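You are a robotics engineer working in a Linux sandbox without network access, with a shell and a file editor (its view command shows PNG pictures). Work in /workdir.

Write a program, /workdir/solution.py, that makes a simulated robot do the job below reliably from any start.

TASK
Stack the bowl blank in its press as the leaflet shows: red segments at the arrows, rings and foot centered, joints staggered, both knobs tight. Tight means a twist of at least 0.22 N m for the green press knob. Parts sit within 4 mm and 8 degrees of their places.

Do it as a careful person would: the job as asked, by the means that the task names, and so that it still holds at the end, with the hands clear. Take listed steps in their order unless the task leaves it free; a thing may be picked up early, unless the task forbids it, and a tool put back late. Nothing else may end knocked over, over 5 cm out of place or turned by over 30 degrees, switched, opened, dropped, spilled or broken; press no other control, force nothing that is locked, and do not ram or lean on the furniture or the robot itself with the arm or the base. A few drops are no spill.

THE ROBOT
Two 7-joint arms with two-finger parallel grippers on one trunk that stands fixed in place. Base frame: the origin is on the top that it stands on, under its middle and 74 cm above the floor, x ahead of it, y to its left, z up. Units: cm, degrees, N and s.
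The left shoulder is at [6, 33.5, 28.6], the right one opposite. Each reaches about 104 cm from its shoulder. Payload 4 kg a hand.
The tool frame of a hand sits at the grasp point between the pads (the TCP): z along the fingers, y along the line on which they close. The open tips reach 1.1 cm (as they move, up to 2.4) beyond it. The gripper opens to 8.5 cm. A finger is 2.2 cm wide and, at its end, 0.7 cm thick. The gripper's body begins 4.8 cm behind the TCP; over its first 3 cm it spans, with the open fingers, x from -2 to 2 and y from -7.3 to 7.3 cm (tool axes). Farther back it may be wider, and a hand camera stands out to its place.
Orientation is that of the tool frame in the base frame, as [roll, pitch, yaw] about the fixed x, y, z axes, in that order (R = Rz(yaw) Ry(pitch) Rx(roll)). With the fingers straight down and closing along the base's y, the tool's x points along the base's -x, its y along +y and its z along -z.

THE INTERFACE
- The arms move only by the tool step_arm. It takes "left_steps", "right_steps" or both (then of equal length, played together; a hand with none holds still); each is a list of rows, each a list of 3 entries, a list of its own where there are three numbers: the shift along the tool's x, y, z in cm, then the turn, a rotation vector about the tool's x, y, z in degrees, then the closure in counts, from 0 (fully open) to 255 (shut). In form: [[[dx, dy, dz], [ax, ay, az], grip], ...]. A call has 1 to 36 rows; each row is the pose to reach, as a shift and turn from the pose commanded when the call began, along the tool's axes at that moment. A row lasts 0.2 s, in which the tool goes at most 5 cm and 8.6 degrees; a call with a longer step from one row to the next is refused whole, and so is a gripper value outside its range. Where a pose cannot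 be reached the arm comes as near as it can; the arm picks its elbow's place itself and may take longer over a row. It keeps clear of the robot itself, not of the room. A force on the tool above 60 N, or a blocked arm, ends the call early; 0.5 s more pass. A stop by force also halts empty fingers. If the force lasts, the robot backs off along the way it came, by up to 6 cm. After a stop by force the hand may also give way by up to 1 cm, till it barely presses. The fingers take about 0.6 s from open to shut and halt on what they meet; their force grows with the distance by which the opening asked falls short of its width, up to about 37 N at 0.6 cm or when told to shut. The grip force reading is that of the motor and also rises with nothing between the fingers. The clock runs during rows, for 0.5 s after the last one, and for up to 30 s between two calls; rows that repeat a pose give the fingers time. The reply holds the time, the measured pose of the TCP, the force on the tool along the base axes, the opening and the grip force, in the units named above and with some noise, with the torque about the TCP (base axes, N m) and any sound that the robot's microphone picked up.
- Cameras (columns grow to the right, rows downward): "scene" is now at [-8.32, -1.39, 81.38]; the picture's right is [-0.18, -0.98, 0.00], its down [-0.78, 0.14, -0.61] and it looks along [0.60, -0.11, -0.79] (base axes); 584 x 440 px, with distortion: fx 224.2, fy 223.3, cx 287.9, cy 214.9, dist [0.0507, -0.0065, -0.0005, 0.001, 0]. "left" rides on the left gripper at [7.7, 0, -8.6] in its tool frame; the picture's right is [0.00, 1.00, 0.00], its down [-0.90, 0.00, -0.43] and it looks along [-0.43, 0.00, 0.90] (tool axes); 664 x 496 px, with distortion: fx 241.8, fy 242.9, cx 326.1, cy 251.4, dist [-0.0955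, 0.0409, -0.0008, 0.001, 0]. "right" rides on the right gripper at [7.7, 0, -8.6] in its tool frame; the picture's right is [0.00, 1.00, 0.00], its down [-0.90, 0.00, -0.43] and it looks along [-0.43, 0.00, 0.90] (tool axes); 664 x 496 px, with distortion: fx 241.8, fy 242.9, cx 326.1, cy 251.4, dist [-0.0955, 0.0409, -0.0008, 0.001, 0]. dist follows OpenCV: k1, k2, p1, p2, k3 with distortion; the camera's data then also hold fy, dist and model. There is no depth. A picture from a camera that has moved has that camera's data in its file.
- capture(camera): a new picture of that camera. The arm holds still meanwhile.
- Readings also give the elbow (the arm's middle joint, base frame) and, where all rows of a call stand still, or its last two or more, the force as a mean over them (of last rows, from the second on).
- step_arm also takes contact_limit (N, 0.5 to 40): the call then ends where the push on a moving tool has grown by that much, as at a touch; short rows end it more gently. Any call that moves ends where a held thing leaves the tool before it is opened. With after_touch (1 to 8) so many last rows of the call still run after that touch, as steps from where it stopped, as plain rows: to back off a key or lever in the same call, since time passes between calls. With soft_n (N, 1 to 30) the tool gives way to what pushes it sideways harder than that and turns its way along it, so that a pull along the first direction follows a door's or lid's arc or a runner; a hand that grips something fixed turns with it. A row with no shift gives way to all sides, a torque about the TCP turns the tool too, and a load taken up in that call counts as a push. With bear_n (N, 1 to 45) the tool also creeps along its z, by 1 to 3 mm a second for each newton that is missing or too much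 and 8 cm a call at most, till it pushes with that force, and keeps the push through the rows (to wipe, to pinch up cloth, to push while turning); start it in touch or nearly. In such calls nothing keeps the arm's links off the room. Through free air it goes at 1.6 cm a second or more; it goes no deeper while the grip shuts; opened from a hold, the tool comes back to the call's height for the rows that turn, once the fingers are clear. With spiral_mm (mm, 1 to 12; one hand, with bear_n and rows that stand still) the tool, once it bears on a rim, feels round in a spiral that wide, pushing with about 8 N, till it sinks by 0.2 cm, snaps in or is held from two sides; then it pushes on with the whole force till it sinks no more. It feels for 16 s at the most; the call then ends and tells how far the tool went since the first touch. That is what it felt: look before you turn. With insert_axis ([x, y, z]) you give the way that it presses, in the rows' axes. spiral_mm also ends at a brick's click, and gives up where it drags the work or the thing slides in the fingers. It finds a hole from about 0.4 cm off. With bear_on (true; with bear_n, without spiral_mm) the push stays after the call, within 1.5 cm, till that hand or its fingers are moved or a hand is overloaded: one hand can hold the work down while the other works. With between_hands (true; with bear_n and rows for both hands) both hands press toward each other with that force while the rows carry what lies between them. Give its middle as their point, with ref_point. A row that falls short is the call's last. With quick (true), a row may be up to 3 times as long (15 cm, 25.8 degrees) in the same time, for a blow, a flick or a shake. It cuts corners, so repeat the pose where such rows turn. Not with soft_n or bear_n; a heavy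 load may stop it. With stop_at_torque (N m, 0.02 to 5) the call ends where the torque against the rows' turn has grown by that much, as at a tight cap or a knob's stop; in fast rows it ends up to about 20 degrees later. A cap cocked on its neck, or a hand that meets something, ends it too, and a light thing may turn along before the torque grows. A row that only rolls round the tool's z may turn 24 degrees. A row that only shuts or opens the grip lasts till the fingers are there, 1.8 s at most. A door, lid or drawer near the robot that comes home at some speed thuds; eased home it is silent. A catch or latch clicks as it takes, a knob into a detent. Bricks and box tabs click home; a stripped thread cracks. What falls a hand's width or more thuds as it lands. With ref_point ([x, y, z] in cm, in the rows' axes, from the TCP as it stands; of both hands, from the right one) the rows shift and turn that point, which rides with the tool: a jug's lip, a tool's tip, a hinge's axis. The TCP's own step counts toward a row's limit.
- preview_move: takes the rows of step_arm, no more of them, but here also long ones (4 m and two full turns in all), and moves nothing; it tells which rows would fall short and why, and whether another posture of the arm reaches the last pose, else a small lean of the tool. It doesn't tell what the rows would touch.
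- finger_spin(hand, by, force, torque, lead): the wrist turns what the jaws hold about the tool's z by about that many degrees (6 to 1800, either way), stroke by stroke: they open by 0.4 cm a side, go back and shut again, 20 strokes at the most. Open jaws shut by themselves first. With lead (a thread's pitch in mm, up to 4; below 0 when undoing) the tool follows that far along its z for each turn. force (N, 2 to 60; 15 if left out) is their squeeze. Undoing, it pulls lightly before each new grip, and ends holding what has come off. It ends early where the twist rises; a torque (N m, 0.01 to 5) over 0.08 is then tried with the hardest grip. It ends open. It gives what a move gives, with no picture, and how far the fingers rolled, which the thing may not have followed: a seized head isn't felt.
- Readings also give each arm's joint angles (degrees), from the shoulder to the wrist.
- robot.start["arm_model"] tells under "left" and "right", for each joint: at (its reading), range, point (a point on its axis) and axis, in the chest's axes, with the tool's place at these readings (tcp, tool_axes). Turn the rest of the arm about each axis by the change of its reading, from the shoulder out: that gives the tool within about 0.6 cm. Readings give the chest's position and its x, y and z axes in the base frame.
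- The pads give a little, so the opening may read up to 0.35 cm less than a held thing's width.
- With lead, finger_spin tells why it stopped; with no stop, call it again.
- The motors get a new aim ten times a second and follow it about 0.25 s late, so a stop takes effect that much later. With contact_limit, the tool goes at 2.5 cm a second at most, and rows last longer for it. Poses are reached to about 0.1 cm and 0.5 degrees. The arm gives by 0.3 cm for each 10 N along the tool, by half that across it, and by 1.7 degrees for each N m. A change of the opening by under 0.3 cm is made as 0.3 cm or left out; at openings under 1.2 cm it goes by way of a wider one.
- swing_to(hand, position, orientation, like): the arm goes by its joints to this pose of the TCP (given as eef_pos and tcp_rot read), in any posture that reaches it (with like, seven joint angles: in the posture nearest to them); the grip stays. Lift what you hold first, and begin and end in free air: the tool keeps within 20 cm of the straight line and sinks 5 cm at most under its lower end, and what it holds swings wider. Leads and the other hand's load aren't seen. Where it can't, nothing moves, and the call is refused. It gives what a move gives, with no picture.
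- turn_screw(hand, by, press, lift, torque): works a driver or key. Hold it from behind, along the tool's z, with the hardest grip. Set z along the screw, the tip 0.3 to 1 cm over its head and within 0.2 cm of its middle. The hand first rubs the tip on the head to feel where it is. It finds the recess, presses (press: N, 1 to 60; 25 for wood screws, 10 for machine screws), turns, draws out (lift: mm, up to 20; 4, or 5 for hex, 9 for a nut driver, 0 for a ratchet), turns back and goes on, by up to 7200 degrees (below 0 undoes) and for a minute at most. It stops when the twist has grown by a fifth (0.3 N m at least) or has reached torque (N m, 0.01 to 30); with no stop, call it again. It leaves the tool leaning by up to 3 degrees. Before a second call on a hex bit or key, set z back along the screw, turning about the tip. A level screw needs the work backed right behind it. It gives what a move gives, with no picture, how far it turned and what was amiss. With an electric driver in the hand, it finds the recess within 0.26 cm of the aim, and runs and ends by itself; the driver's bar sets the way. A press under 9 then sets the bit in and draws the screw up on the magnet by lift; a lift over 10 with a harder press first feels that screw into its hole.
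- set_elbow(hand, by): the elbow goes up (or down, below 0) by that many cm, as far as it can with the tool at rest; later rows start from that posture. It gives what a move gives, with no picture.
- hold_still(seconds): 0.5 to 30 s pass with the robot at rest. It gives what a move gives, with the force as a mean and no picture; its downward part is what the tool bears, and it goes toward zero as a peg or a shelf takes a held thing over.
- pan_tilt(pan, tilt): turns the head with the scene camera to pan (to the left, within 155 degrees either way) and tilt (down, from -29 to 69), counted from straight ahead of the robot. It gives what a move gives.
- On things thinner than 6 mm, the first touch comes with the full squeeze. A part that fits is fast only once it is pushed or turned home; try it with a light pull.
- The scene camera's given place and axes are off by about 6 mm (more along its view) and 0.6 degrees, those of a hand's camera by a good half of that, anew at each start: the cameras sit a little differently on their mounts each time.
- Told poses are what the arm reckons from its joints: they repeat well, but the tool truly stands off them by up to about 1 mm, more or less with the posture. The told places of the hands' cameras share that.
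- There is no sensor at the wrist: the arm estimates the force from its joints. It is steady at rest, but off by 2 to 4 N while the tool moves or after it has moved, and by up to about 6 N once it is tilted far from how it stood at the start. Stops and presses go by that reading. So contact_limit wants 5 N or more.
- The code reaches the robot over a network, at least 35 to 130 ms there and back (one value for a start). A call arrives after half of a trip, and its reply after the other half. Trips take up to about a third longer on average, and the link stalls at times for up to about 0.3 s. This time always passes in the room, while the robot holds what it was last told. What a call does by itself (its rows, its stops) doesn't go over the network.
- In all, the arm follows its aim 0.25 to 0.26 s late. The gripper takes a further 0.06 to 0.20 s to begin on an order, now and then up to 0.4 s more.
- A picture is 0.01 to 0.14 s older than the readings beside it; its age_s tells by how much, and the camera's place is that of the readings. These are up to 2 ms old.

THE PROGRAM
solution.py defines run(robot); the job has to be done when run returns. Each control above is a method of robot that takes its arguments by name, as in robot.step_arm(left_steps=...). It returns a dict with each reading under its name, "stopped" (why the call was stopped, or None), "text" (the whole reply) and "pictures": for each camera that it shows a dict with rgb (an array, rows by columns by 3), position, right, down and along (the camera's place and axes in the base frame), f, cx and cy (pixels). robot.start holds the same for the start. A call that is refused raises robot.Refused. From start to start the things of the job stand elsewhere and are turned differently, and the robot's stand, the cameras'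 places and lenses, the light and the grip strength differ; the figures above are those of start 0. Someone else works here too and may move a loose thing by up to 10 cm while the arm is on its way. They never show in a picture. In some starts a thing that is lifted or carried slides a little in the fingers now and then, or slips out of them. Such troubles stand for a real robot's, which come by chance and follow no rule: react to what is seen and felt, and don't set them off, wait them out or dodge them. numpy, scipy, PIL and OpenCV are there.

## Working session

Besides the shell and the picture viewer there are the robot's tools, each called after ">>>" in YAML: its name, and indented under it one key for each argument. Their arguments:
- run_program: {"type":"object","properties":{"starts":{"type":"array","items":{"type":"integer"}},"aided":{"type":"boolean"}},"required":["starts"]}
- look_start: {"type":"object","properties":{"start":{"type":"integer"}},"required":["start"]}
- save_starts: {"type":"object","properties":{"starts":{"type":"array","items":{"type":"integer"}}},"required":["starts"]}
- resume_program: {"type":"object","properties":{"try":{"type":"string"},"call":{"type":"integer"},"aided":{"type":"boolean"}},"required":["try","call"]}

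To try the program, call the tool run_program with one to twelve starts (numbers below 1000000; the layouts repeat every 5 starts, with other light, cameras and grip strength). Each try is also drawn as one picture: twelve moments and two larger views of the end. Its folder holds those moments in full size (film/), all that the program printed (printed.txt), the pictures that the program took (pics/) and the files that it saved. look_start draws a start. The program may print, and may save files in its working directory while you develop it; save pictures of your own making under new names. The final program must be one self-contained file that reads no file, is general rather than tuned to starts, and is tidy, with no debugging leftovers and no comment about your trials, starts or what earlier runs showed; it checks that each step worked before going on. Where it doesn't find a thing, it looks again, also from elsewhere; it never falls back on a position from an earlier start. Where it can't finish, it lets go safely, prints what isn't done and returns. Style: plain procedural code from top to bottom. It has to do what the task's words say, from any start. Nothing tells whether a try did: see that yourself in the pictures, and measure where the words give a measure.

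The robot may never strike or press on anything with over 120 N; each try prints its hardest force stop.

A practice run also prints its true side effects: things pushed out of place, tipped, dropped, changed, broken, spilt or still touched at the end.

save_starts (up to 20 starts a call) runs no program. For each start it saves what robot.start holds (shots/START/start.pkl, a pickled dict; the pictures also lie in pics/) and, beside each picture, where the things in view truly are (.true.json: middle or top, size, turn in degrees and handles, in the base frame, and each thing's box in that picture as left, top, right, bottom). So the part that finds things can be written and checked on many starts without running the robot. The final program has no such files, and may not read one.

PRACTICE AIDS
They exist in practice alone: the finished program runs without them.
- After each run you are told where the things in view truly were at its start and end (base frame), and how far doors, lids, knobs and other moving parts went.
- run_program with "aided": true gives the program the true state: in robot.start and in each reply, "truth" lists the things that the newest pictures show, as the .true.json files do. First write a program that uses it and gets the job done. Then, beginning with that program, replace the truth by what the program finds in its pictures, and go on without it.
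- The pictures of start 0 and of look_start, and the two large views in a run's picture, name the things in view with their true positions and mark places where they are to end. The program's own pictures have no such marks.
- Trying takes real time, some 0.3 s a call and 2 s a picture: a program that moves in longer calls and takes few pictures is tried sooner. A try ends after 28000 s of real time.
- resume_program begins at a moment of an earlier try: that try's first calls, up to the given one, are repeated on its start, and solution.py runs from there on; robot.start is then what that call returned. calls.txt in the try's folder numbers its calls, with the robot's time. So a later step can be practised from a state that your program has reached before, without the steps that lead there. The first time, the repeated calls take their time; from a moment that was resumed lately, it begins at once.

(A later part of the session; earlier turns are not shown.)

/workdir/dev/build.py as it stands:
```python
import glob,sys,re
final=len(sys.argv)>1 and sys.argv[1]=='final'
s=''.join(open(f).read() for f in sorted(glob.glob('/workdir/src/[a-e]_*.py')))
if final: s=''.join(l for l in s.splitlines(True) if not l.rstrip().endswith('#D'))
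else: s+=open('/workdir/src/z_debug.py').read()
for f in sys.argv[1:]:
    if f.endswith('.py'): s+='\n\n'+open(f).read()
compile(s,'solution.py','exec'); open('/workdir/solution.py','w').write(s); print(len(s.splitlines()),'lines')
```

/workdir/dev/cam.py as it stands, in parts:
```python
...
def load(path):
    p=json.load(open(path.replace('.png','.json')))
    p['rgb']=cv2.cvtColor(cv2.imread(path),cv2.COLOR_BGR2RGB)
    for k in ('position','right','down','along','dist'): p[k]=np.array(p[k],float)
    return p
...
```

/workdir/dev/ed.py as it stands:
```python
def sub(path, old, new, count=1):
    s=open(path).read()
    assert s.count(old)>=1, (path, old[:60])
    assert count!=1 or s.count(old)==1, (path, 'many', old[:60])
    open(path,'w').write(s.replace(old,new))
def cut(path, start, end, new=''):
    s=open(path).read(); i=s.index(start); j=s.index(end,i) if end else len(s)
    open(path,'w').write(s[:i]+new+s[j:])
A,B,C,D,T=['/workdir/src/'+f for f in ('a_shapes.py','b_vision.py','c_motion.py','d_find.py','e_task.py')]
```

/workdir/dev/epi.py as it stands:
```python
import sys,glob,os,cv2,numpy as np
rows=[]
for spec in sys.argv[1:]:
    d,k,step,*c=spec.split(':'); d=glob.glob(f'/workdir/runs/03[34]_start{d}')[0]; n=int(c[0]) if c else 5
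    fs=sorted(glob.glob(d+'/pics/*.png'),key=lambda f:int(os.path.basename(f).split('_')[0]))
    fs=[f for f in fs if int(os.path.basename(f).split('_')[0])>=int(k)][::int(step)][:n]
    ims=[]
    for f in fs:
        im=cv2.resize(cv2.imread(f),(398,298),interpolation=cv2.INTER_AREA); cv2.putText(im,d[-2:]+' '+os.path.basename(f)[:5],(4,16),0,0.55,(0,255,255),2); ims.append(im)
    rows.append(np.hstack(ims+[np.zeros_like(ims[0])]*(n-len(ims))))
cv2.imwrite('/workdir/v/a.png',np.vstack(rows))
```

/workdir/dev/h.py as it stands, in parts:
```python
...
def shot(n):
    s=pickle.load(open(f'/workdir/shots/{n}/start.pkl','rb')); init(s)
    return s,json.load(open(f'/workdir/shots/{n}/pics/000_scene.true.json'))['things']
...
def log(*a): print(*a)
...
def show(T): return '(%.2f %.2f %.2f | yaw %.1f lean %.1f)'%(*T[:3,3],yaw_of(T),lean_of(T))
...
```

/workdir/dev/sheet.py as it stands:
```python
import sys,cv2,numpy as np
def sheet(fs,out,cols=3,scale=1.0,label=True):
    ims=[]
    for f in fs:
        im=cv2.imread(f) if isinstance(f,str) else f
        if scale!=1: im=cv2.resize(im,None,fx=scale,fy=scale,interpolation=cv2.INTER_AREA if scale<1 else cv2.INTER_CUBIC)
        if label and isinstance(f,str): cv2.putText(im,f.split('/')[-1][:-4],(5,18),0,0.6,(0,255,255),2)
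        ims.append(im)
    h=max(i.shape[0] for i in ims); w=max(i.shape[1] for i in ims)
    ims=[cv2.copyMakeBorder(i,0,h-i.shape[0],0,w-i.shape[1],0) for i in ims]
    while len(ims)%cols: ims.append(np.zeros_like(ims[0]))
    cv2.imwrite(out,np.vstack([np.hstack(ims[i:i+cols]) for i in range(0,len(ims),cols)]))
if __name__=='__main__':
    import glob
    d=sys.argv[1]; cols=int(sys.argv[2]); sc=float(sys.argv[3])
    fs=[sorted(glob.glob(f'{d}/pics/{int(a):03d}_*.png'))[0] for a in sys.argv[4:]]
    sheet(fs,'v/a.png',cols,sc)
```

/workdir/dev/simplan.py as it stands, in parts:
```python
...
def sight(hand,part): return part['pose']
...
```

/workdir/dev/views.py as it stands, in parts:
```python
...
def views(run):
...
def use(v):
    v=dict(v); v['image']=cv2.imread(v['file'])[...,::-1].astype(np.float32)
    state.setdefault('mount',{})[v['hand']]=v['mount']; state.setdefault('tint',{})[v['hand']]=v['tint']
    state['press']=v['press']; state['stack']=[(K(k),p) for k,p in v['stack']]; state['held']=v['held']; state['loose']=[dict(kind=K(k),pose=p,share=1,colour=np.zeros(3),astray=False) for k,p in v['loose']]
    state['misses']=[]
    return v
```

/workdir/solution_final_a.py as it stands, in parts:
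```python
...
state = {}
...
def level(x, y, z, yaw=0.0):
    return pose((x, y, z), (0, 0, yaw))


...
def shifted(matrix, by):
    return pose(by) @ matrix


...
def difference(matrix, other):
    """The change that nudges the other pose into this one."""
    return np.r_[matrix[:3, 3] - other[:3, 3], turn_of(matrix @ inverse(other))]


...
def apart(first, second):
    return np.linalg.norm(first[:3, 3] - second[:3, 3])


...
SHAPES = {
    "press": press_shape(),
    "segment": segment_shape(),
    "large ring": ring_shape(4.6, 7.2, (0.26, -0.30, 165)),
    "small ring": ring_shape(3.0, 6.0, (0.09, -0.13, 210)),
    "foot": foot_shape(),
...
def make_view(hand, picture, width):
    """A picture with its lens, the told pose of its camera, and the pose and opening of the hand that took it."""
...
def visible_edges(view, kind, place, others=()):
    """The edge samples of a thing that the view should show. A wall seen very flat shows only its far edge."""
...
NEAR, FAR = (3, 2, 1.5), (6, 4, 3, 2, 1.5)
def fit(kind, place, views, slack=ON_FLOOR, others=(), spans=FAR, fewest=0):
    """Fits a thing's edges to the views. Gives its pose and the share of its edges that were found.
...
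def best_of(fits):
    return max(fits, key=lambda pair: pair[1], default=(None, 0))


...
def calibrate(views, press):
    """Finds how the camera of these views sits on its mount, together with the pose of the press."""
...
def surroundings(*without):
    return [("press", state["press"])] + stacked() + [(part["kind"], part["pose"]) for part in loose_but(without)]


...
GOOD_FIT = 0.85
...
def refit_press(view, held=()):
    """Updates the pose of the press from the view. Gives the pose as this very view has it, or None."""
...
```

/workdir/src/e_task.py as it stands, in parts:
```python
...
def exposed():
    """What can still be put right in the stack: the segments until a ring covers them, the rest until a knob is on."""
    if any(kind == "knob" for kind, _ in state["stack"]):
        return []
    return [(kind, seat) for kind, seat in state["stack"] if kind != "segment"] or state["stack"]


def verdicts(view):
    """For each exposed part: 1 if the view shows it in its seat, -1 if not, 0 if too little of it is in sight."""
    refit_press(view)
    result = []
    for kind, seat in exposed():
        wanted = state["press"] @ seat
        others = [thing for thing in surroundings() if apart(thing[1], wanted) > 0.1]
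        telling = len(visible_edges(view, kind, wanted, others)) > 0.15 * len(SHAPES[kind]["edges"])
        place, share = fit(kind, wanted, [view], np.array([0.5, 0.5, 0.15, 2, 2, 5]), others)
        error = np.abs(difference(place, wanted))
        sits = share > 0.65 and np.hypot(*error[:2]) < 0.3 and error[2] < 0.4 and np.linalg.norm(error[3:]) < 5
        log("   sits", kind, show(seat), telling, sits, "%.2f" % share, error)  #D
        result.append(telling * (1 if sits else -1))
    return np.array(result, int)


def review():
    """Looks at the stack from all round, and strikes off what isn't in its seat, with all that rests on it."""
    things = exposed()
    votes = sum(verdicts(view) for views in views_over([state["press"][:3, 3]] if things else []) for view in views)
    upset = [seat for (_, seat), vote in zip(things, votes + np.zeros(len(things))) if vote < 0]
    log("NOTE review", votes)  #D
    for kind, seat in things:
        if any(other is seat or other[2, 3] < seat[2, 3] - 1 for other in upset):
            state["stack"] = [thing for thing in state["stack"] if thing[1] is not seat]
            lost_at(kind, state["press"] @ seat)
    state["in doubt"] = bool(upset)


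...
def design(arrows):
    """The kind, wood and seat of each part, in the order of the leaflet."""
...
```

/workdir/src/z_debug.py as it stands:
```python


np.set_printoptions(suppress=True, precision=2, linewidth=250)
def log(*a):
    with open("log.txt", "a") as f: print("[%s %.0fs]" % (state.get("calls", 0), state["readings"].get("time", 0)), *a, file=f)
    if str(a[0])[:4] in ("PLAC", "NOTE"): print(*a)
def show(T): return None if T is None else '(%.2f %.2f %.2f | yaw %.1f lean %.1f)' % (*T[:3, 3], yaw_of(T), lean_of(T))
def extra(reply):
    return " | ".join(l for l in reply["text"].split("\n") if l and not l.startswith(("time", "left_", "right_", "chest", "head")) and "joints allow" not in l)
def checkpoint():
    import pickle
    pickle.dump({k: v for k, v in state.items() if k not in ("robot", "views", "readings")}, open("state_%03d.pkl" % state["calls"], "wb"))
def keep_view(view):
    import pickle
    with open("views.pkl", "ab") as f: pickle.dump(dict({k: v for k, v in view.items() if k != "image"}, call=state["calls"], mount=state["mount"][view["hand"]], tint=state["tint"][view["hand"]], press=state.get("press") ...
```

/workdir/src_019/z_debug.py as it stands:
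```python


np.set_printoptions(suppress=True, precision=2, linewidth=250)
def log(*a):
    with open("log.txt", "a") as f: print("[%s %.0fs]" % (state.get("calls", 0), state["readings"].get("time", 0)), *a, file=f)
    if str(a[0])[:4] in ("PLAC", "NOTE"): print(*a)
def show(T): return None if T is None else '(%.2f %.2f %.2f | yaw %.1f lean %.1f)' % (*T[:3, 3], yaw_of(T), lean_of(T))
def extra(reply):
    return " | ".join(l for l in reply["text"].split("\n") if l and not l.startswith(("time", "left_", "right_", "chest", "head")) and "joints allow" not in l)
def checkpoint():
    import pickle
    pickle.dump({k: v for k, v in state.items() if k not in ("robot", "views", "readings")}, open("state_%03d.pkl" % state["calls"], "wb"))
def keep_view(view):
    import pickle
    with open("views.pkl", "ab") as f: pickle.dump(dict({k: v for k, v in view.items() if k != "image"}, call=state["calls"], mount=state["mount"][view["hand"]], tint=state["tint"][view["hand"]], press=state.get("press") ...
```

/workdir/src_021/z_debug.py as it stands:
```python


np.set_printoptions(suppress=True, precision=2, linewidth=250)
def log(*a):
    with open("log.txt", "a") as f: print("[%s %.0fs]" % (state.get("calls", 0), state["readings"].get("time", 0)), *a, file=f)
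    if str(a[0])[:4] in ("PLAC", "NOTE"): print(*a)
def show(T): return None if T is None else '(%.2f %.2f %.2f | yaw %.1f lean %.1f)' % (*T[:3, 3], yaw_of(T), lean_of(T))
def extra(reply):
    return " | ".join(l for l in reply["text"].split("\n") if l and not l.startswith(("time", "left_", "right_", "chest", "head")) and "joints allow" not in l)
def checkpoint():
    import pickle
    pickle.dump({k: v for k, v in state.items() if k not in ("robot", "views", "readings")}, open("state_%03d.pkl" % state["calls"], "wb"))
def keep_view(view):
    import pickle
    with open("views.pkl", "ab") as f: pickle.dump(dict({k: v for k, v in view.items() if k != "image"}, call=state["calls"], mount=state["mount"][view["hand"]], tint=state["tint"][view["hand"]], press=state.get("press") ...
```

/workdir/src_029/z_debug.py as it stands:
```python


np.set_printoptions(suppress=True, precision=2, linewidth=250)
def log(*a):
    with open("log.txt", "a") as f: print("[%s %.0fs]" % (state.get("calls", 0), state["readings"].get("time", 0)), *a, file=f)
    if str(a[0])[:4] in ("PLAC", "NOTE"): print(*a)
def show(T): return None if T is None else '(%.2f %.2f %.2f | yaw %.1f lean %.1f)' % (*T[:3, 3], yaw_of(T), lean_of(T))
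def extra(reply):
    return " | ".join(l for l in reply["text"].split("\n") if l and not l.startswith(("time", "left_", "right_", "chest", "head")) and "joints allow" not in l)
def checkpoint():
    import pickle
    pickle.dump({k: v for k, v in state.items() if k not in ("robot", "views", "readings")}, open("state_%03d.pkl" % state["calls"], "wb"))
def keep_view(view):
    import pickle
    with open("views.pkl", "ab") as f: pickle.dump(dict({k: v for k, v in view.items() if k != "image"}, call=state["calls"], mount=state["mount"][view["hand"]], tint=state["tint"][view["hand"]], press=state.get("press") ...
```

View /workdir/v/a.png

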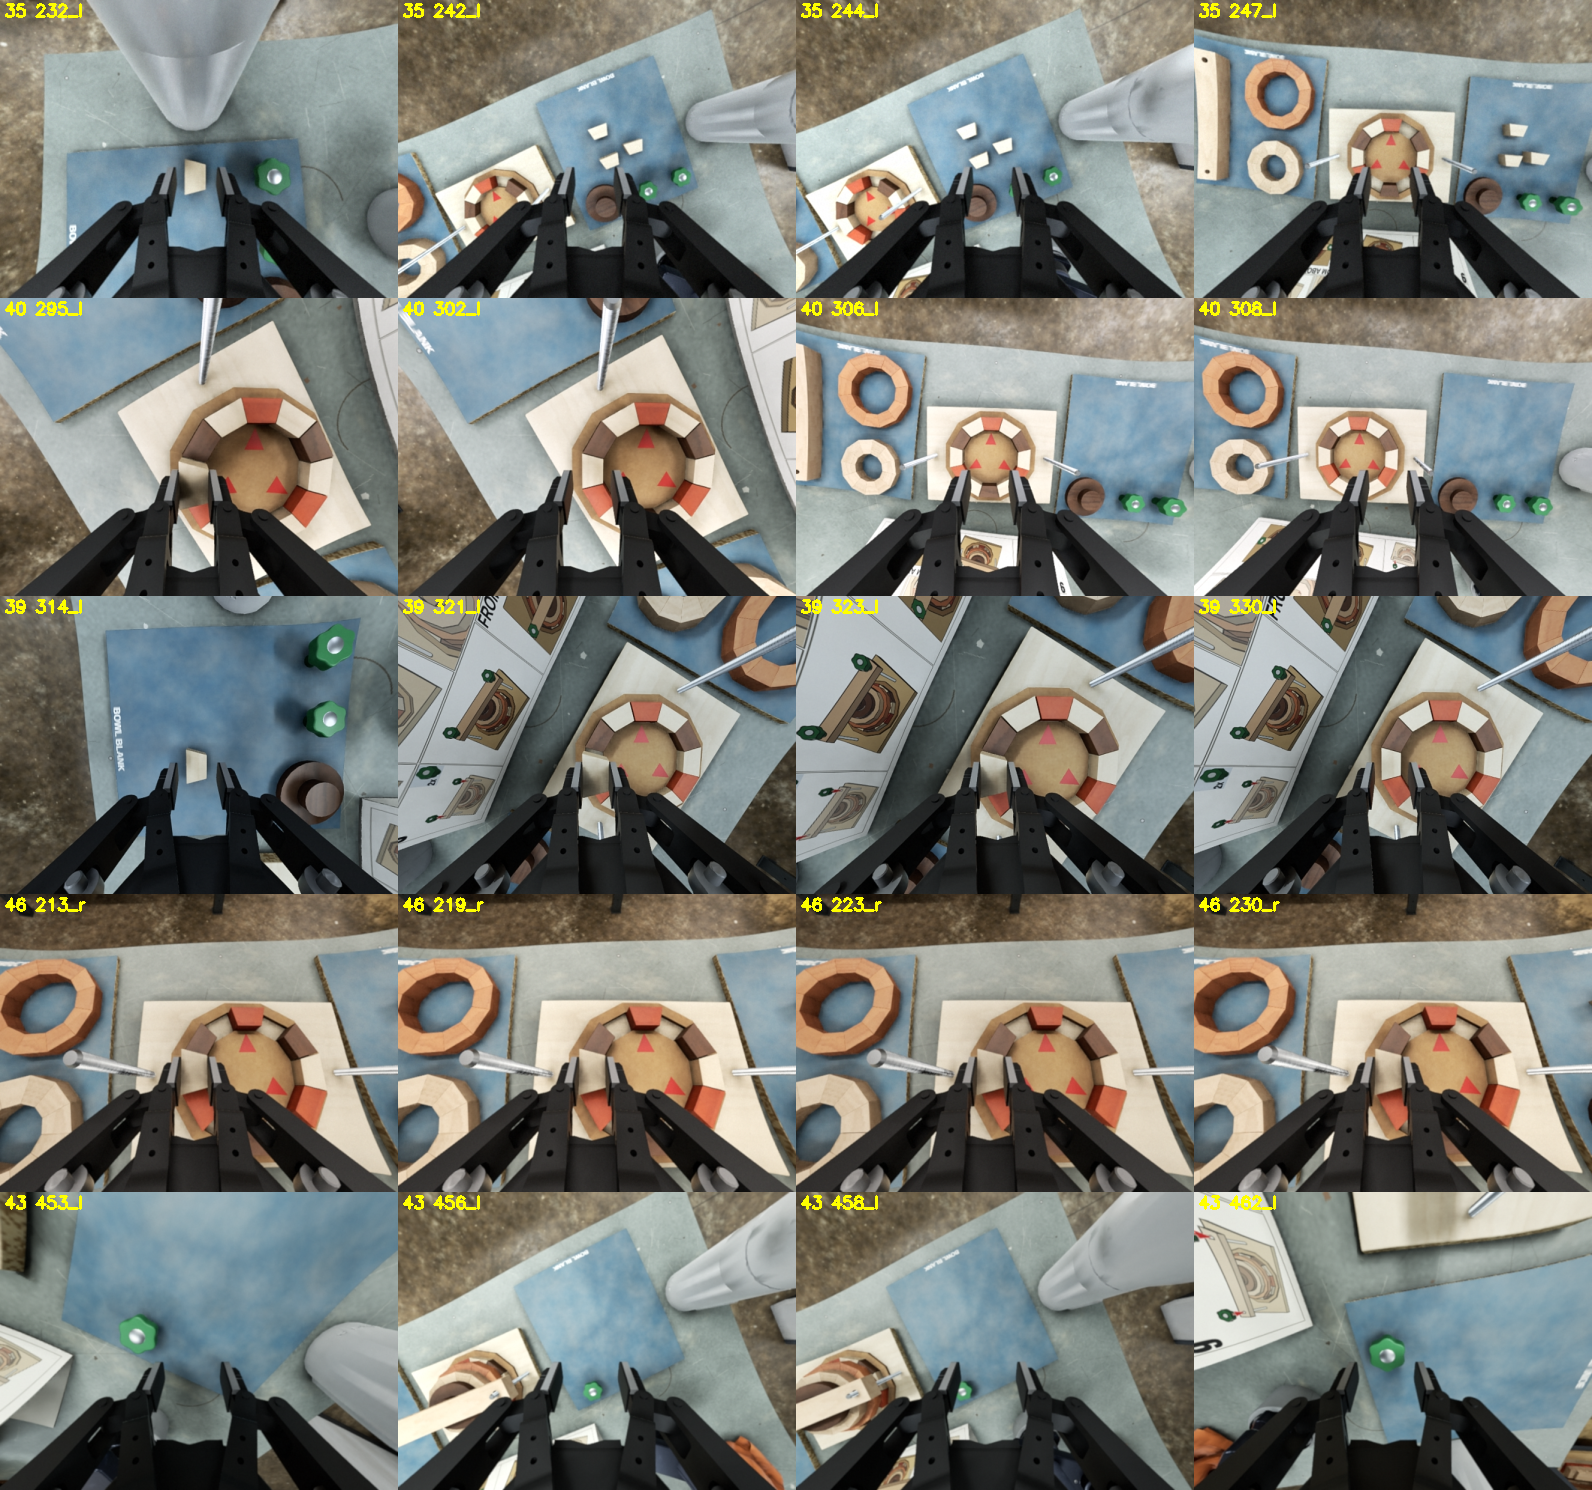

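```bash
cd /workdir && cp -r src src_034 && python3 dev/build.py
```

```text
1930 lines
```

>>> run_program:
  starts: [40,46]
  aided: true

```text
start 40: the program ran to its end; ended at 1119 s after 580 calls; force stops 0; side effects: none; picture: runs/035_start40/film.png
truly, at the start (base frame, cm): bowl press middle [41.1, 3.7, 7.1], turned 48.0 degrees; red segment middle [23.1, -25.6, 2.0], turned 135.0 degrees; pale segment middle [23.0, -35.0, 2.0], turned -42.0 degrees; dark segment middle [18.4, -20.9, 2.0], turned 139.0 degrees; pale segment middle [37.2, -20.8, 2.0], turned 138.0 degrees; red segment middle [27.9, -11.5, 2.0], turned 136.0 degrees; pale segment middle [27.8, -20.9, 2.0], turned -47.0 degrees; dark segment middle [27.7, -30.3, 2.0], turned 131.0 degrees; pale segment middle [13.6, -25.7, 2.0], turned -49.0 degrees; red segment middle [32.5, -25.5, 2.0], turned -47.0 degrees; pale segment middle [23.1, -16.2, 2.0], turned -44.0 degrees; dark segment middle [32.5, -16.1, 2.0], turned 138.0 degrees; pale segment middle [18.3, -30.3, 2.0], turned -41.0 degrees; large glued ring middle [67.0, 13.2, 1.8], turned 42.0 degrees; small glued ring middle [56.3, 25.3, 1.8], turned 52.0 degrees; bowl foot middle [20.2, -6.7, 2.3], turned 45.0 degrees
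truly, at the end (base frame, cm): bowl press middle [41.0, 3.7, 7.1], turned 46.0 degrees; red segment middle [34.7, 1.8, 3.2], turned -164.0 degrees; pale segment middle [36.5, -1.0, 3.2], turned -134.0 degrees; dark segment middle [47.3, 5.6, 3.2], turned 16.0 degrees; red segment middle [42.6, 10.1, 3.2], turned 77.0 degrees; pale segment middle [42.9, -2.6, 3.2], turned -74.0 degrees; dark segment middle [36.2, 8.3, 3.2], turned 136.0 degrees; pale segment middle [39.2, 10.1, 3.2], turned 107.0 degrees; red segment middle [45.8, -0.9, 3.2], turned -44.0 degrees; pale segment middle [34.7, 5.3, 3.2], turned 166.0 degrees; dark segment middle [39.5, -2.7, 3.2], turned -104.0 degrees; pale segment middle [47.4, 2.1, 3.2], turned -14.0 degrees; large glued ring middle [41.0, 3.7, 5.2], turned 1.0 degrees; small glued ring middle [41.0, 3.7, 7.0], turned 46.0 degrees; bowl foot middle [41.0, 3.7, 9.3], turned 34.0 degrees; press bar middle [41.1, 3.7, 11.8], turned 46.0 degrees
NOTE in doubt segment
NOTE review [1 1 1 5 5 5 4 4 4 4 4 4]
NOTE slid large ring 0.99 [ 0.04  0.   -0.13] [-0.03 -0.07  0.29]
NOTE slid small ring 1.00 [ 0.1   0.11 -0.11] [ 0.11 -0.3   0.11]
NOTE slid knob 0.91 [ 0.07  0.02 -0.18] [-0.17  0.28  0.1 ]
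NOTE slid knob 0.96 [ 0.16  0.01 -0.2 ] [-0.16  1.23  0.02]
The blank is stacked and both knobs are tight.

start 46: the program ran to its end; ended at 1088 s after 594 calls; force stops 0; side effects: none; picture: runs/035_start46/film.png
truly, at the start (base frame, cm): bowl press middle [40.8, 3.5, 7.1], turned 42.0 degrees; red segment middle [23.0, -25.6, 2.0], turned 135.0 degrees; pale segment middle [22.9, -35.0, 2.0], turned -42.0 degrees; dark segment middle [18.3, -20.9, 2.0], turned 139.0 degrees; pale segment middle [37.1, -20.8, 2.0], turned 138.0 degrees; red segment middle [27.8, -11.4, 2.0], turned 136.0 degrees; pale segment middle [27.7, -20.8, 2.0], turned -47.0 degrees; dark segment middle [27.6, -30.2, 2.0], turned 131.0 degrees; pale segment middle [13.6, -25.6, 2.0], turned -49.0 degrees; red segment middle [32.4, -25.5, 2.0], turned -47.0 degrees; pale segment middle [23.0, -16.2, 2.0], turned -44.0 degrees; dark segment middle [32.5, -16.1, 2.0], turned 138.0 degrees; pale segment middle [18.2, -30.3, 2.0], turned -41.0 degrees; large glued ring middle [67.8, 14.5, 1.8], turned 47.0 degrees; small glued ring middle [56.2, 25.6, 1.8], turned 57.0 degrees; bowl foot middle [20.1, -6.7, 2.3], turned 45.0 degrees
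truly, at the end (base frame, cm): bowl press middle [40.9, 3.6, 7.1], turned 41.0 degrees; red segment middle [34.4, 2.3, 3.2], turned -169.0 degrees; dark segment middle [47.4, 4.8, 3.2], turned 11.0 degrees; pale segment middle [35.9, -0.8, 3.2], turned -139.0 degrees; pale segment middle [34.6, 5.7, 3.2], turned 161.0 degrees; dark segment middle [36.5, 8.5, 3.2], turned 131.0 degrees; pale segment middle [42.1, -3.0, 3.2], turned -79.0 degrees; red segment middle [45.2, -1.5, 3.2], turned -49.0 degrees; dark segment middle [38.7, -2.7, 3.2], turned -110.0 degrees; pale segment middle [47.1, 1.4, 3.2], turned -19.0 degrees; large glued ring middle [40.9, 3.6, 5.2], turned -4.0 degrees; small glued ring middle [40.9, 3.5, 7.0], turned 41.0 degrees; bowl foot middle [40.9, 3.5, 9.3], turned 56.0 degrees; press bar middle [40.9, 3.4, 11.8], turned 41.0 degrees; green press knob middle [32.2, -4.0, 14.4], turned -60.0 degrees; green press knob middle [49.6, 11.1, 14.4], turned 38.0 degrees
NOTE put failed segment (0, 0)
NOTE in doubt segment
NOTE review [1 1 1 4 4 4 4 4 4 4 4 4]
NOTE slid large ring 1.00 [ 0.01  0.01 -0.17] [-0.17 -0.1   0.27]
NOTE slid small ring 1.00 [ 0.07  0.12 -0.1 ] [0.08 0.01 0.17]
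NOTE slid bar 0.98 [-0.17  0.03  0.33] [ 0.07  1.16 -0.08]
NOTE slid knob 0.89 [-0.03  0.02 -0.2 ] [-0.04  0.23  0.01]
The blank is stacked and both knobs are tight.
```

```bash
cd /workdir && python3 dev/build.py final >/dev/null && python3 dev/epi.py 40:313:2:5 40:340:2:5 40:368:2:5 40:396:2:5 && python3 - <<'EOF'
import cv2
im=cv2.imread('/workdir/v/a.png'); cv2.imwrite('/workdir/v/a.png',cv2.resize(im,None,fx=.8,fy=.8,interpolation=cv2.INTER_AREA))
EOF
cat dev/h.py | head -40; sed -n 1,20p dev/views.py
```

```text
import sys,glob,json,pickle,time,importlib,os
sys.path.insert(0,'/workdir/dev'); sys.path.insert(0,'/workdir')
import numpy as np, cv2
np.set_printoptions(suppress=True,precision=2,linewidth=200)
exec(''.join(open(f).read() for f in sorted(glob.glob('/workdir/src/[a-e]_*.py'))))
from sheet import sheet
from cam import load
def init(start):
    state.clear(); state.update({'camera on tool':{},'mount':{h:np.eye(4) for h in('left','right')},'tint':{h:np.zeros(3) for h in('left','right')}})
    for h in ('left','right'):
        T=pose(start[h+'_eef_pos']); T[:3,:3]=Rotation.from_euler('xyz',start[h+'_tcp_rot'],degrees=True).as_matrix()
        state['camera on tool'][h]=inverse(T)@make_view(h,start['pictures'][h],8.5)['told']
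def shot(n):
    s=pickle.load(open(f'/workdir/shots/{n}/start.pkl','rb')); init(s)
    return s,json.load(open(f'/workdir/shots/{n}/pics/000_scene.true.json'))['things']
def V(run,n,width=8.5):
    f=glob.glob(f'/workdir/runs/{run:03d}_*/pics/{n:03d}_*.png')[0]
    return make_view(f.split('_')[-1][:-4],load(f),width)
def log(*a): print(*a)
def draw(view,items,sc=2,others=(),hand=False,crop=None,held=False):
    im=cv2.resize(np.clip(view['image'][...,::-1],0,255).astype(np.uint8),None,fx=sc,fy=sc,interpolation=cv2.INTER_CUBIC)
    P=[]
    for kind,place in items:
        e=visible_edges(view,kind,place,others); uv=project(view,mapped(place,e[:,:3])); P.append(uv)
        for q in (uv+0.5)*sc-0.5: cv2.circle(im,tuple((q*16).astype(int).tolist()),int(12+3*sc),(255,255,0),-1,cv2.LINE_AA,4)
    if hand:
        for c in hand_corners(view['width'])[:-2]:
            uv=project(view,mapped(view['tool'],c)); cv2.polylines(im,[cv2.convexHull(((uv+.5)*sc).astype(np.int32))],True,(0,255,0),1)
    if crop and P and len(np.vstack(P)):
        P=np.vstack(P); lo=np.maximum((P.min(0)-crop)*sc,0).astype(int); hi=((P.max(0)+crop)*sc).astype(int); im=im[lo[1]:hi[1],lo[0]:hi[0]]
    return im
def show(T): return '(%.2f %.2f %.2f | yaw %.1f lean %.1f)'%(*T[:3,3],yaw_of(T),lean_of(T))
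SH=[0,1,2,3,4,6,7,8,9,10,11,12,13,14,17,18,19]
from h import *
import h
def views(run):
    d=f'/workdir/runs/{run}'; out=[]
    pics=sorted(glob.glob(d+'/pics/*.png')); pics=[p for p in pics if not os.path.basename(p).startswith('000') and 'scene' not in p]
    with open(d+'/views.pkl','rb') as f:
        while True:
            try: out.append(pickle.load(f))
            except EOFError: break
    pics=pics[len(pics)-len(out):]
    for v,p in zip(out,pics): v['file']=p
    assert len(out)==len(pics),(len(out),len(pics))
    return {v['call']:v for v in out}
def K(k): return 'segment' if k.endswith(' segment') else k
def use(v):
    v=dict(v); v['image']=cv2.imread(v['file'])[...,::-1].astype(np.float32)
    state.setdefault('mount',{})[v['hand']]=v['mount']; state.setdefault('tint',{})[v['hand']]=v['tint']
    state['press']=v['press']; state['stack']=[(K(k),p) for k,p in v['stack']]; state['held']=v['held']; state['loose']=[dict(kind=K(k),pose=p,share=1,colour=np.zeros(3),astray=False) for k,p in v['loose']]
    state['misses']=[]
    return v
```

View /workdir/v/a.png

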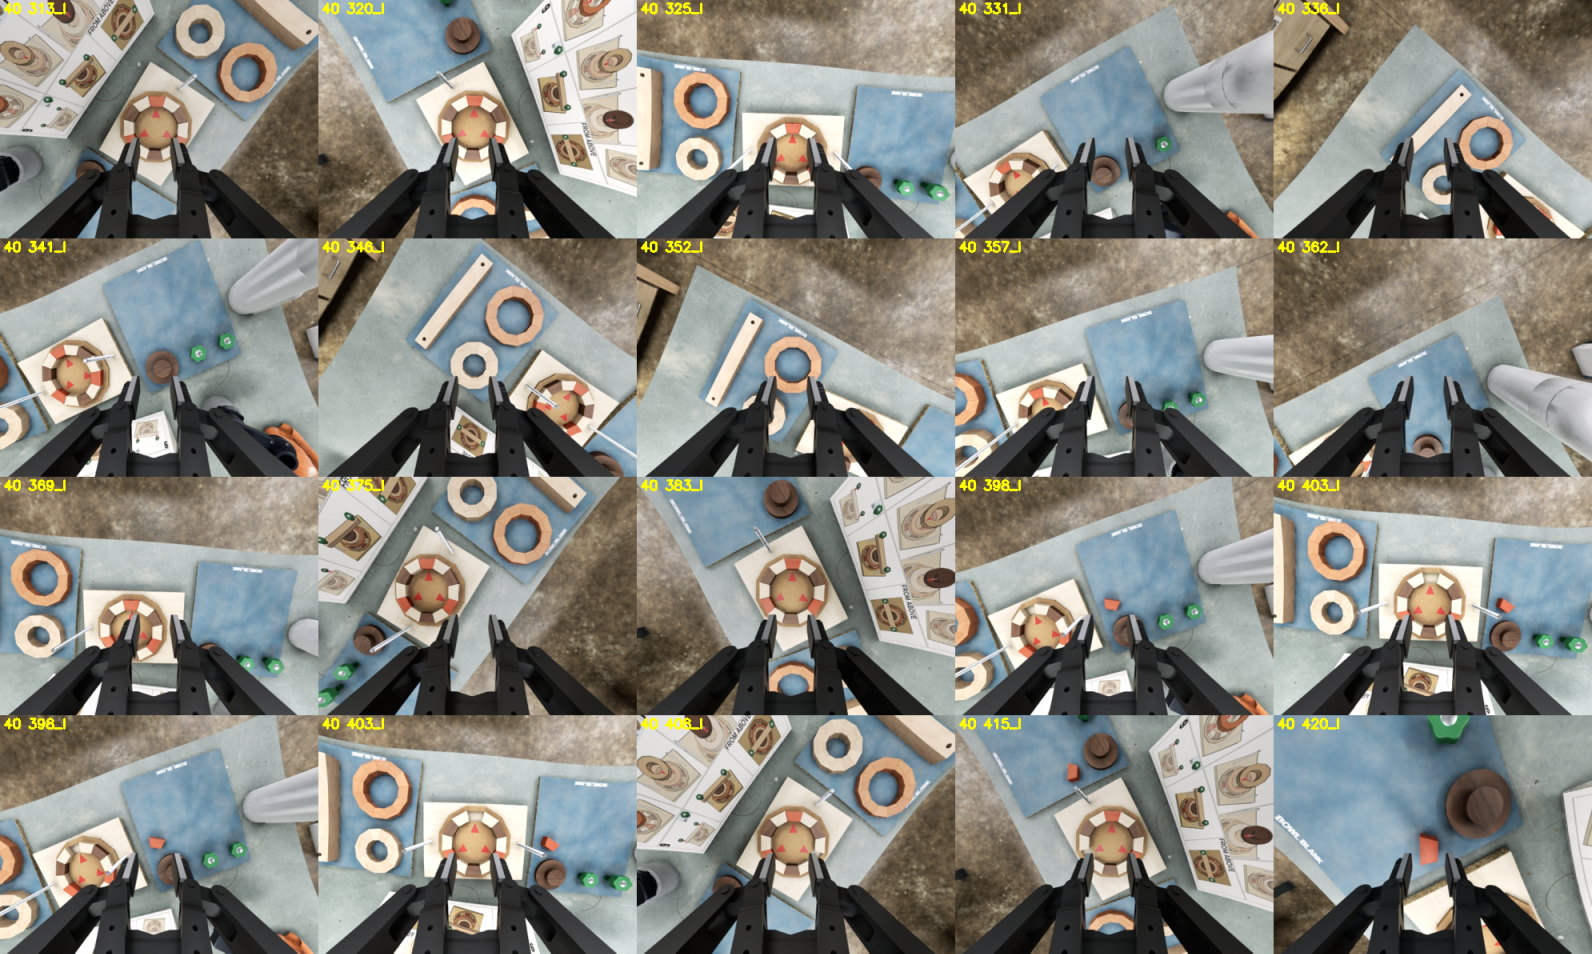

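```bash
cd /workdir && for r in 035_start40 035_start46; do n=$(grep -n "NOTE review" runs/$r/log.txt | head -1 | cut -d: -f1); m=$(grep -n "NOTE in doubt" runs/$r/log.txt | head -1 | cut -d: -f1); sed -n "$((m-14)),${n}p" runs/$r/log.txt | grep "sits" | awk '{print}' | grep -v "True True" | cut -c1-170; echo; done; cat dev/vd.py
```

```text
[262 588s]    sits segment (5.72 -3.30 2.10 | yaw -30.0 lean 0.0) False False 0.00 [0. 0. 0. 0. 0. 0.]
[262 588s]    sits segment (0.00 6.60 2.10 | yaw 90.0 lean 0.0) True False 0.46 [0.13 0.15 0.16 2.5  1.42 2.22]
[262 588s]    sits segment (6.60 0.00 2.10 | yaw -0.0 lean 0.0) False False 0.00 [0. 0. 0. 0. 0. 0.]
[262 588s]    sits segment (3.30 -5.72 2.10 | yaw -60.0 lean 0.0) False False 0.42 [0.06 0.01 0.   0.   0.03 0.06]
[267 594s]    sits segment (-5.72 3.30 2.10 | yaw 150.0 lean 0.0) False False 0.48 [0.05 0.08 0.   0.12 0.01 1.36]
[267 594s]    sits segment (5.72 3.30 2.10 | yaw 30.0 lean 0.0) False False 0.30 [0.   0.01 0.   0.   0.03 0.44]
[267 594s]    sits segment (0.00 -6.60 2.10 | yaw -90.0 lean 0.0) False True 1.00 [0.03 0.02 0.   0.01 0.01 0.15]
[267 594s]    sits segment (3.30 5.72 2.10 | yaw 60.0 lean 0.0) False True 1.00 [0.02 0.06 0.01 0.26 0.28 0.34]
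[267 594s]    sits segment (3.30 -5.72 2.10 | yaw -60.0 lean 0.0) False True 1.00 [0.03 0.02 0.   0.02 0.02 0.03]
[267 594s]    sits segment (-3.30 5.72 2.10 | yaw 120.0 lean 0.0) False True 0.85 [0.   0.   0.01 0.07 0.21 0.02]
[267 594s]    sits segment (-3.30 -5.72 2.10 | yaw -120.0 lean 0.0) False True 0.97 [0.01 0.03 0.   0.02 0.   0.35]
[267 594s]    sits segment (-5.72 3.30 2.10 | yaw 150.0 lean 0.0) False True 0.97 [0.01 0.   0.   0.   0.   0.1 ]
[267 594s]    sits segment (0.00 -6.60 2.10 | yaw -90.0 lean 0.0) False True 0.97 [0.02 0.01 0.   0.   0.01 0.24]
[267 594s]    sits segment (0.00 6.60 2.10 | yaw 90.0 lean 0.0) False False 0.00 [0. 0. 0. 0. 0. 0.]
[274 604s]    sits segment (-5.72 3.30 2.10 | yaw 150.0 lean 0.0) False False 0.42 [0.02 0.01 0.   0.02 0.   0.33]
[274 604s]    sits segment (5.72 3.30 2.10 | yaw 30.0 lean 0.0) False True 1.00 [0.08 0.03 0.   0.01 0.07 0.89]
[274 604s]    sits segment (0.00 -6.60 2.10 | yaw -90.0 lean 0.0) False False 0.36 [0.04 0.03 0.   0.04 0.07 1.24]
[274 604s]    sits segment (6.60 0.00 2.10 | yaw -0.0 lean 0.0) False True 1.00 [0.02 0.05 0.   0.03 0.03 0.43]
[274 604s]    sits segment (-6.60 0.00 2.10 | yaw 180.0 lean 0.0) False True 1.00 [0.01 0.   0.01 0.2  0.05 0.16]
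[274 604s]    sits segment (3.30 5.72 2.10 | yaw 60.0 lean 0.0) False True 0.97 [0.02 0.06 0.   0.03 0.02 0.19]
[274 604s]    sits segment (-3.30 -5.72 2.10 | yaw -120.0 lean 0.0) False True 0.85 [0.   0.   0.01 0.27 0.04 0.26]
[274 604s]    sits segment (5.72 3.30 2.10 | yaw 30.0 lean 0.0) False True 1.00 [0.07 0.03 0.   0.02 0.08 1.38]
[274 604s]    sits segment (0.00 -6.60 2.10 | yaw -90.0 lean 0.0) False True 1.00 [0.04 0.   0.   0.01 0.04 0.42]
[274 604s]    sits segment (-5.72 -3.30 2.10 | yaw -150.0 lean 0.0) False False 0.00 [0. 0. 0. 0. 0. 0.]
[281 618s]    sits segment (-5.72 3.30 2.10 | yaw 150.0 lean 0.0) False True 0.84 [0.05 0.07 0.   0.01 0.01 0.18]
[281 618s]    sits segment (5.72 3.30 2.10 | yaw 30.0 lean 0.0) False False 0.42 [0.01 0.03 0.   0.01 0.03 0.52]
[281 618s]    sits segment (0.00 -6.60 2.10 | yaw -90.0 lean 0.0) False False 0.42 [0.01 0.01 0.   0.02 0.03 0.52]
[281 618s]    sits segment (6.60 0.00 2.10 | yaw -0.0 lean 0.0) False True 1.00 [0.04 0.03 0.01 0.12 0.27 0.57]
[281 618s]    sits segment (-6.60 0.00 2.10 | yaw 180.0 lean 0.0) False True 1.00 [0.02 0.01 0.   0.01 0.01 0.1 ]
[281 618s]    sits segment (3.30 -5.72 2.10 | yaw -60.0 lean 0.0) False True 1.00 [0.03 0.04 0.01 0.14 0.32 0.38]
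[281 618s]    sits segment (-3.30 5.72 2.10 | yaw 120.0 lean 0.0) False True 0.97 [0.   0.   0.   0.   0.   0.02]
[281 618s]    sits segment (-5.72 3.30 2.10 | yaw 150.0 lean 0.0) False True 0.88 [0.06 0.1  0.   0.08 0.02 0.19]
[281 618s]    sits segment (5.72 3.30 2.10 | yaw 30.0 lean 0.0) False True 0.97 [0.01 0.05 0.   0.03 0.   0.06]
[281 618s]    sits segment (5.72 -3.30 2.10 | yaw -30.0 lean 0.0) False False 0.00 [0. 0. 0. 0. 0. 0.]

[257 542s]    sits segment (5.72 3.30 2.10 | yaw 30.0 lean 0.0) True False 0.67 [0.45 0.05 0.01 0.25 0.17 0.57]
[257 542s]    sits segment (-5.72 -3.30 2.10 | yaw -150.0 lean 0.0) False False 0.00 [0. 0. 0. 0. 0. 0.]
[257 542s]    sits segment (-6.60 0.00 2.10 | yaw 180.0 lean 0.0) False False 0.42 [0.06 0.05 0.   0.02 0.03 0.03]
[257 542s]    sits segment (-3.30 -5.72 2.10 | yaw -120.0 lean 0.0) False False 0.00 [0. 0. 0. 0. 0. 0.]
[262 550s]    sits segment (5.72 3.30 2.10 | yaw 30.0 lean 0.0) False False 0.55 [0.03 0.09 0.   0.04 0.04 0.57]
[262 550s]    sits segment (-5.72 3.30 2.10 | yaw 150.0 lean 0.0) False False 0.24 [0.12 0.03 0.   0.03 0.06 0.26]
[262 550s]    sits segment (0.00 -6.60 2.10 | yaw -90.0 lean 0.0) False True 0.84 [0.11 0.08 0.   0.05 0.07 0.79]
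[262 550s]    sits segment (5.72 -3.30 2.10 | yaw -30.0 lean 0.0) False True 0.73 [0.02 0.   0.   0.08 0.   2.77]
[262 550s]    sits segment (3.30 -5.72 2.10 | yaw -60.0 lean 0.0) False True 0.97 [0.01 0.   0.   0.   0.01 0.07]
[262 550s]    sits segment (-3.30 -5.72 2.10 | yaw -120.0 lean 0.0) False True 1.00 [0.01 0.07 0.   0.03 0.01 0.21]
[262 550s]    sits segment (3.30 5.72 2.10 | yaw 60.0 lean 0.0) False True 0.97 [0.02 0.05 0.   0.   0.09 0.47]
[262 550s]    sits segment (-5.72 3.30 2.10 | yaw 150.0 lean 0.0) False True 1.00 [0.   0.13 0.   0.06 0.03 0.74]
[262 550s]    sits segment (0.00 -6.60 2.10 | yaw -90.0 lean 0.0) False True 0.97 [0.01 0.01 0.   0.01 0.   0.45]
[262 550s]    sits segment (0.00 6.60 2.10 | yaw 90.0 lean 0.0) False False 0.00 [0. 0. 0. 0. 0. 0.]
[262 550s]    sits segment (-3.30 5.72 2.10 | yaw 120.0 lean 0.0) False True 1.00 [0.08 0.04 0.01 0.01 0.07 0.21]
[269 560s]    sits segment (5.72 3.30 2.10 | yaw 30.0 lean 0.0) False True 0.97 [0.03 0.09 0.   0.05 0.02 0.4 ]
[269 560s]    sits segment (-5.72 3.30 2.10 | yaw 150.0 lean 0.0) False False 0.48 [0.02 0.01 0.   0.02 0.01 0.36]
[269 560s]    sits segment (0.00 -6.60 2.10 | yaw -90.0 lean 0.0) False False 0.12 [0.02 0.02 0.   0.01 0.01 0.05]
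[269 560s]    sits segment (0.00 6.60 2.10 | yaw 90.0 lean 0.0) False True 0.89 [0.05 0.04 0.   0.02 0.02 0.02]
[269 560s]    sits segment (-6.60 0.00 2.10 | yaw 180.0 lean 0.0) False False 0.36 [0.03 0.03 0.   0.06 0.01 0.47]
[269 560s]    sits segment (6.60 -0.00 2.10 | yaw -0.0 lean 0.0) False True 0.97 [0.01 0.   0.   0.   0.01 0.24]
[269 560s]    sits segment (3.30 5.72 2.10 | yaw 60.0 lean 0.0) False True 1.00 [0.   0.06 0.   0.03 0.04 0.26]
[269 560s]    sits segment (5.72 3.30 2.10 | yaw 30.0 lean 0.0) False True 0.97 [0.02 0.07 0.   0.04 0.02 0.46]
[269 560s]    sits segment (0.00 -6.60 2.10 | yaw -90.0 lean 0.0) False True 0.88 [0.01 0.02 0.   0.03 0.02 0.89]
[269 560s]    sits segment (-5.72 -3.30 2.10 | yaw -150.0 lean 0.0) False False 0.12 [0.01 0.03 0.   0.02 0.   0.09]
[269 560s]    sits segment (-3.30 -5.72 2.10 | yaw -120.0 lean 0.0) False True 0.73 [0.02 0.07 0.01 0.08 0.02 0.15]
[276 574s]    sits segment (5.72 3.30 2.10 | yaw 30.0 lean 0.0) False False 0.12 [0.01 0.02 0.   0.01 0.01 0.05]
[276 574s]    sits segment (-5.72 3.30 2.10 | yaw 150.0 lean 0.0) False True 0.97 [0.04 0.01 0.   0.01 0.02 0.36]
[276 574s]    sits segment (0.00 -6.60 2.10 | yaw -90.0 lean 0.0) False True 0.67 [0.01 0.01 0.   0.06 0.06 1.6 ]
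[276 574s]    sits segment (-5.72 -3.30 2.10 | yaw -150.0 lean 0.0) False True 0.97 [0.02 0.06 0.   0.02 0.04 0.95]
[276 574s]    sits segment (-6.60 0.00 2.10 | yaw 180.0 lean 0.0) False True 0.97 [0.05 0.04 0.   0.02 0.03 0.47]
[276 574s]    sits segment (3.30 -5.72 2.10 | yaw -60.0 lean 0.0) False False 0.42 [0.   0.01 0.   0.   0.05 0.19]
[276 574s]    sits segment (-3.30 5.72 2.10 | yaw 120.0 lean 0.0) False True 0.97 [0.1  0.03 0.   0.02 0.06 0.07]
[276 574s]    sits segment (5.72 3.30 2.10 | yaw 30.0 lean 0.0) False True 0.97 [0.03 0.09 0.   0.04 0.04 0.95]
[276 574s]    sits segment (-5.72 3.30 2.10 | yaw 150.0 lean 0.0) False True 0.97 [0.04 0.01 0.   0.01 0.02 0.43]
[276 574s]    sits segment (5.72 -3.30 2.10 | yaw -30.0 lean 0.0) False False 0.30 [0.06 0.   0.   0.01 0.03 0.14]
[276 574s]    sits segment (6.60 -0.00 2.10 | yaw -0.0 lean 0.0) False True 0.73 [0.   0.   0.   0.07 0.03 0.46]

from views import *
import re,h
h.show=show
for run in sys.argv[1:]:
    vs=views(run); n=0; tot=0
    for l in open(f'../runs/{run}/log.txt'):
        m=re.match(r'\[(\d+) \d+s\] (placed|NOTE in doubt) (segment|large ring|small ring|foot|bar)',l)
        if not m: continue
        v=use(vs[int(m[1])]); out=[]
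        h.log=lambda *a:out.append(a)
        r=verdicts(v); tot+=len(r)
        if r[-1]<1 or r.min()<0:
            print(run,m[1],r)
            for a in out:
                if a[0]=='   sits' and a[3] and not a[4]: print('    ',*a[1:])
    print(run,tot)
```

```bash
cd /workdir && cat > dev/r40.py <<'EOF'
from h import *
import h
h.show=show
s,_=shot(0)
fs=sorted(glob.glob('/workdir/runs/033_start40/pics/*_left.png'))
def VV(n,w): return make_view('left',load(f'/workdir/runs/033_start40/pics/{n:03d}_left.png'),w)
ks=[int(os.path.basename(f)[:3]) for f in fs][1:5]
press,share=calibrate([VV(k,8.5) for k in ks],level(41.1,3.7,0,48)); print(show(press),share)
state.update(press=press,loose=[],stack=[('segment',seat) for k,w,seat in design(np.array([30,150,270]))[:12]])
tot=0
for n in (302,306,308,313,315,320,322):
    out=[]; h.log=lambda *a:out.append(a)
    r=verdicts(VV(n,3.2)); print(n,r); tot=tot+r*(n>302)
    for a in out:
        if a[0]=='   sits' and a[3] and not a[4]: print('    ',*a[1:])
print(tot)
EOF
cd dev && python3 r40.py; cd ..; grep -h "NOTE review" runs/02[4-9]*/log.txt runs/03*/log.txt | grep -- "-" | head -20; grep -l "NOTE review.*-" runs/0[23]*/log.txt
```

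```text
(41.22 3.72 -0.02 | yaw 47.9 lean 0.0) 0.9861660079051383
302 [ 1  1  1 -1  1  0  1  1  0  1  1  0]
     segment (0.00 6.60 2.10 | yaw 90.0 lean 0.0) True False 0.60 [0.03 0.12 0.16 2.21 0.51 0.26]
306 [0 0 0 1 1 1 0 1 0 0 0 1]
308 [1 0 0 0 1 1 1 1 1 1 1 1]
313 [0 0 0 1 1 1 0 0 1 1 0 0]
315 [0 1 0 1 0 1 1 1 1 1 1 1]
320 [0 0 0 1 1 1 1 0 0 0 1 0]
322 [ 0  0 -1  1  1  0  1  1  1  1  1  1]
     segment (-0.00 -6.60 2.10 | yaw -90.0 lean 0.0) True False 0.36 [0.19 0.15 0.02 0.16 0.08 0.64]
[ 1  1 -1  5  5  5  4  4  4  4  4  4]
```

```bash
cd /workdir && PYTHONPATH=dev python3 - <<'EOF'
from ed import *
cut(T, 'def verdicts(view):', '\n\ndef review', '''def verdicts(view):
    """For each exposed part: 1 if the view shows it in its seat, else -1, or 0 if too little of it is in sight."""
    refit_press(view)
    result = []
    for kind, seat in exposed():
        wanted, slack = state["press"] @ seat, np.array([0.5, 0.5, 0.15, 2, 2, 5])
        others = [thing for thing in surroundings() if apart(thing[1], wanted) > 0.1]
        shown = len(visible_edges(view, kind, wanted, others))
        telling = shown > 0.15 * len(SHAPES[kind]["edges"])
        place, share = best_of(fit(kind, wanted, [view], slack, others, spans, shown) for spans in (NEAR, FAR))
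        error = np.abs(difference(place, wanted))
        sits = np.hypot(*error[:2]) < 0.3 and error[2] < 0.4 and np.linalg.norm(error[3:]) < 5
        log("   sits", kind, show(seat), telling, sits and share > 0.65, "%.2f" % share, error)  #D
        result.append(1 if sits and share > (0.65 if telling else GOOD_FIT) else -1 if telling else 0)
    return np.array(result, int)
''')
EOF
cat > dev/vd2.py <<'EOF'
from views import *
import re,h,collections
h.show=show; h.log=lambda *a:None
C=collections.defaultdict(collections.Counter); rng=np.random.default_rng(0)
for run in sys.argv[1:]:
    vs=views(run); L=open(f'../runs/{run}/log.txt').read()
    calls=sorted({int(m[1]) for m in re.finditer(r'\[(\d+) \d+s\]    sits',L)})
    # reviews evaluate two views after the second one
    for c in calls:
        v=use(vs[c]); D=design(np.array([30,150,270])); 
        if not state['stack']: continue
        kind=exposed()[-1][0]; kind='seg' if kind=='segment' else 'flat'
        r=verdicts(v); C['true '+kind].update(r.tolist()); C['true last '+kind][int(r[-1])]+=1
        if r.min()<0: print(run,c,r)
        nxt=[(k,seat) for k,w,seat in D if all(apart(seat,s)>1 for _,s in state['stack'])]
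        if nxt and nxt[0][0]!='knob':
            v=use(vs[c]); state['stack'].append(nxt[0]); r=verdicts(v); C['missing '+nxt[0][0]][int(r[-1])]+=1
        v=use(vs[c]); k,s=state['stack'][-1]; a=rng.uniform(0,6.28); state['stack'][-1]=(k,shifted(s,(0.5*np.cos(a),0.5*np.sin(a),0))); C['off .5 '+k][int(verdicts(v)[-1])]+=1
        if k=='segment':
            v=use(vs[c]); state['stack'][-1]=(k,shifted(s,(0,0,-0.6))); C['high .6 '+k][int(verdicts(v)[-1])]+=1
for k in sorted(C): print(k,dict(C[k]))
EOF
cd dev && python3 r40.py && (timeout 550 python3 vd2.py 031_start30 031_start32 035_start40 > /tmp/o1 2>&1 & timeout 550 python3 vd2.py 031_start31 031_start34 035_start46 > /tmp/o2 2>&1; wait; cat /tmp/o1 /tmp/o2)
```

```text
(41.22 3.72 -0.02 | yaw 47.9 lean 0.0) 0.9861660079051383
302 [1 1 1 1 1 0 1 1 0 1 1 0]
306 [0 0 1 1 1 1 1 1 1 0 1 1]
308 [1 1 1 0 1 1 1 1 1 1 1 1]
313 [1 0 0 1 1 1 1 1 1 1 0 1]
315 [1 1 1 1 0 1 1 1 1 1 1 1]
320 [0 1 0 1 1 1 1 1 1 1 1 0]
322 [1 1 1 1 1 0 1 1 1 1 1 1]
[4 4 4 5 5 5 6 6 6 5 5 5]
high .6 segment {1: 38, -1: 7}
missing bar {-1: 3}
missing foot {-1: 3}
missing large ring {-1: 6}
missing segment {0: 10, -1: 17, 1: 12}
missing small ring {-1: 3}
off .5 bar {-1: 2, 1: 1}
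off .5 foot {-1: 3}
off .5 large ring {-1: 3}
off .5 segment {-1: 31, 1: 14}
off .5 small ring {-1: 3}
true flat {1: 29, 0: 1}
true last flat {1: 12}
true last seg {1: 45}
true seg {1: 273, 0: 60}
031_start34 223 [ 0 -1  1  1  1  1  1  0  1]
high .6 segment {1: 31, -1: 7, 0: 1}
missing bar {-1: 3}
missing foot {-1: 3}
missing large ring {-1: 6}
missing segment {0: 15, -1: 13, 1: 5}
missing small ring {-1: 3}
off .5 bar {-1: 3}
off .5 foot {-1: 3}
off .5 large ring {-1: 3}
off .5 segment {1: 11, -1: 27, 0: 1}
off .5 small ring {-1: 3}
true flat {1: 29, 0: 1}
true last flat {1: 12}
true last seg {1: 39}
true seg {1: 214, 0: 55, -1: 1}
```

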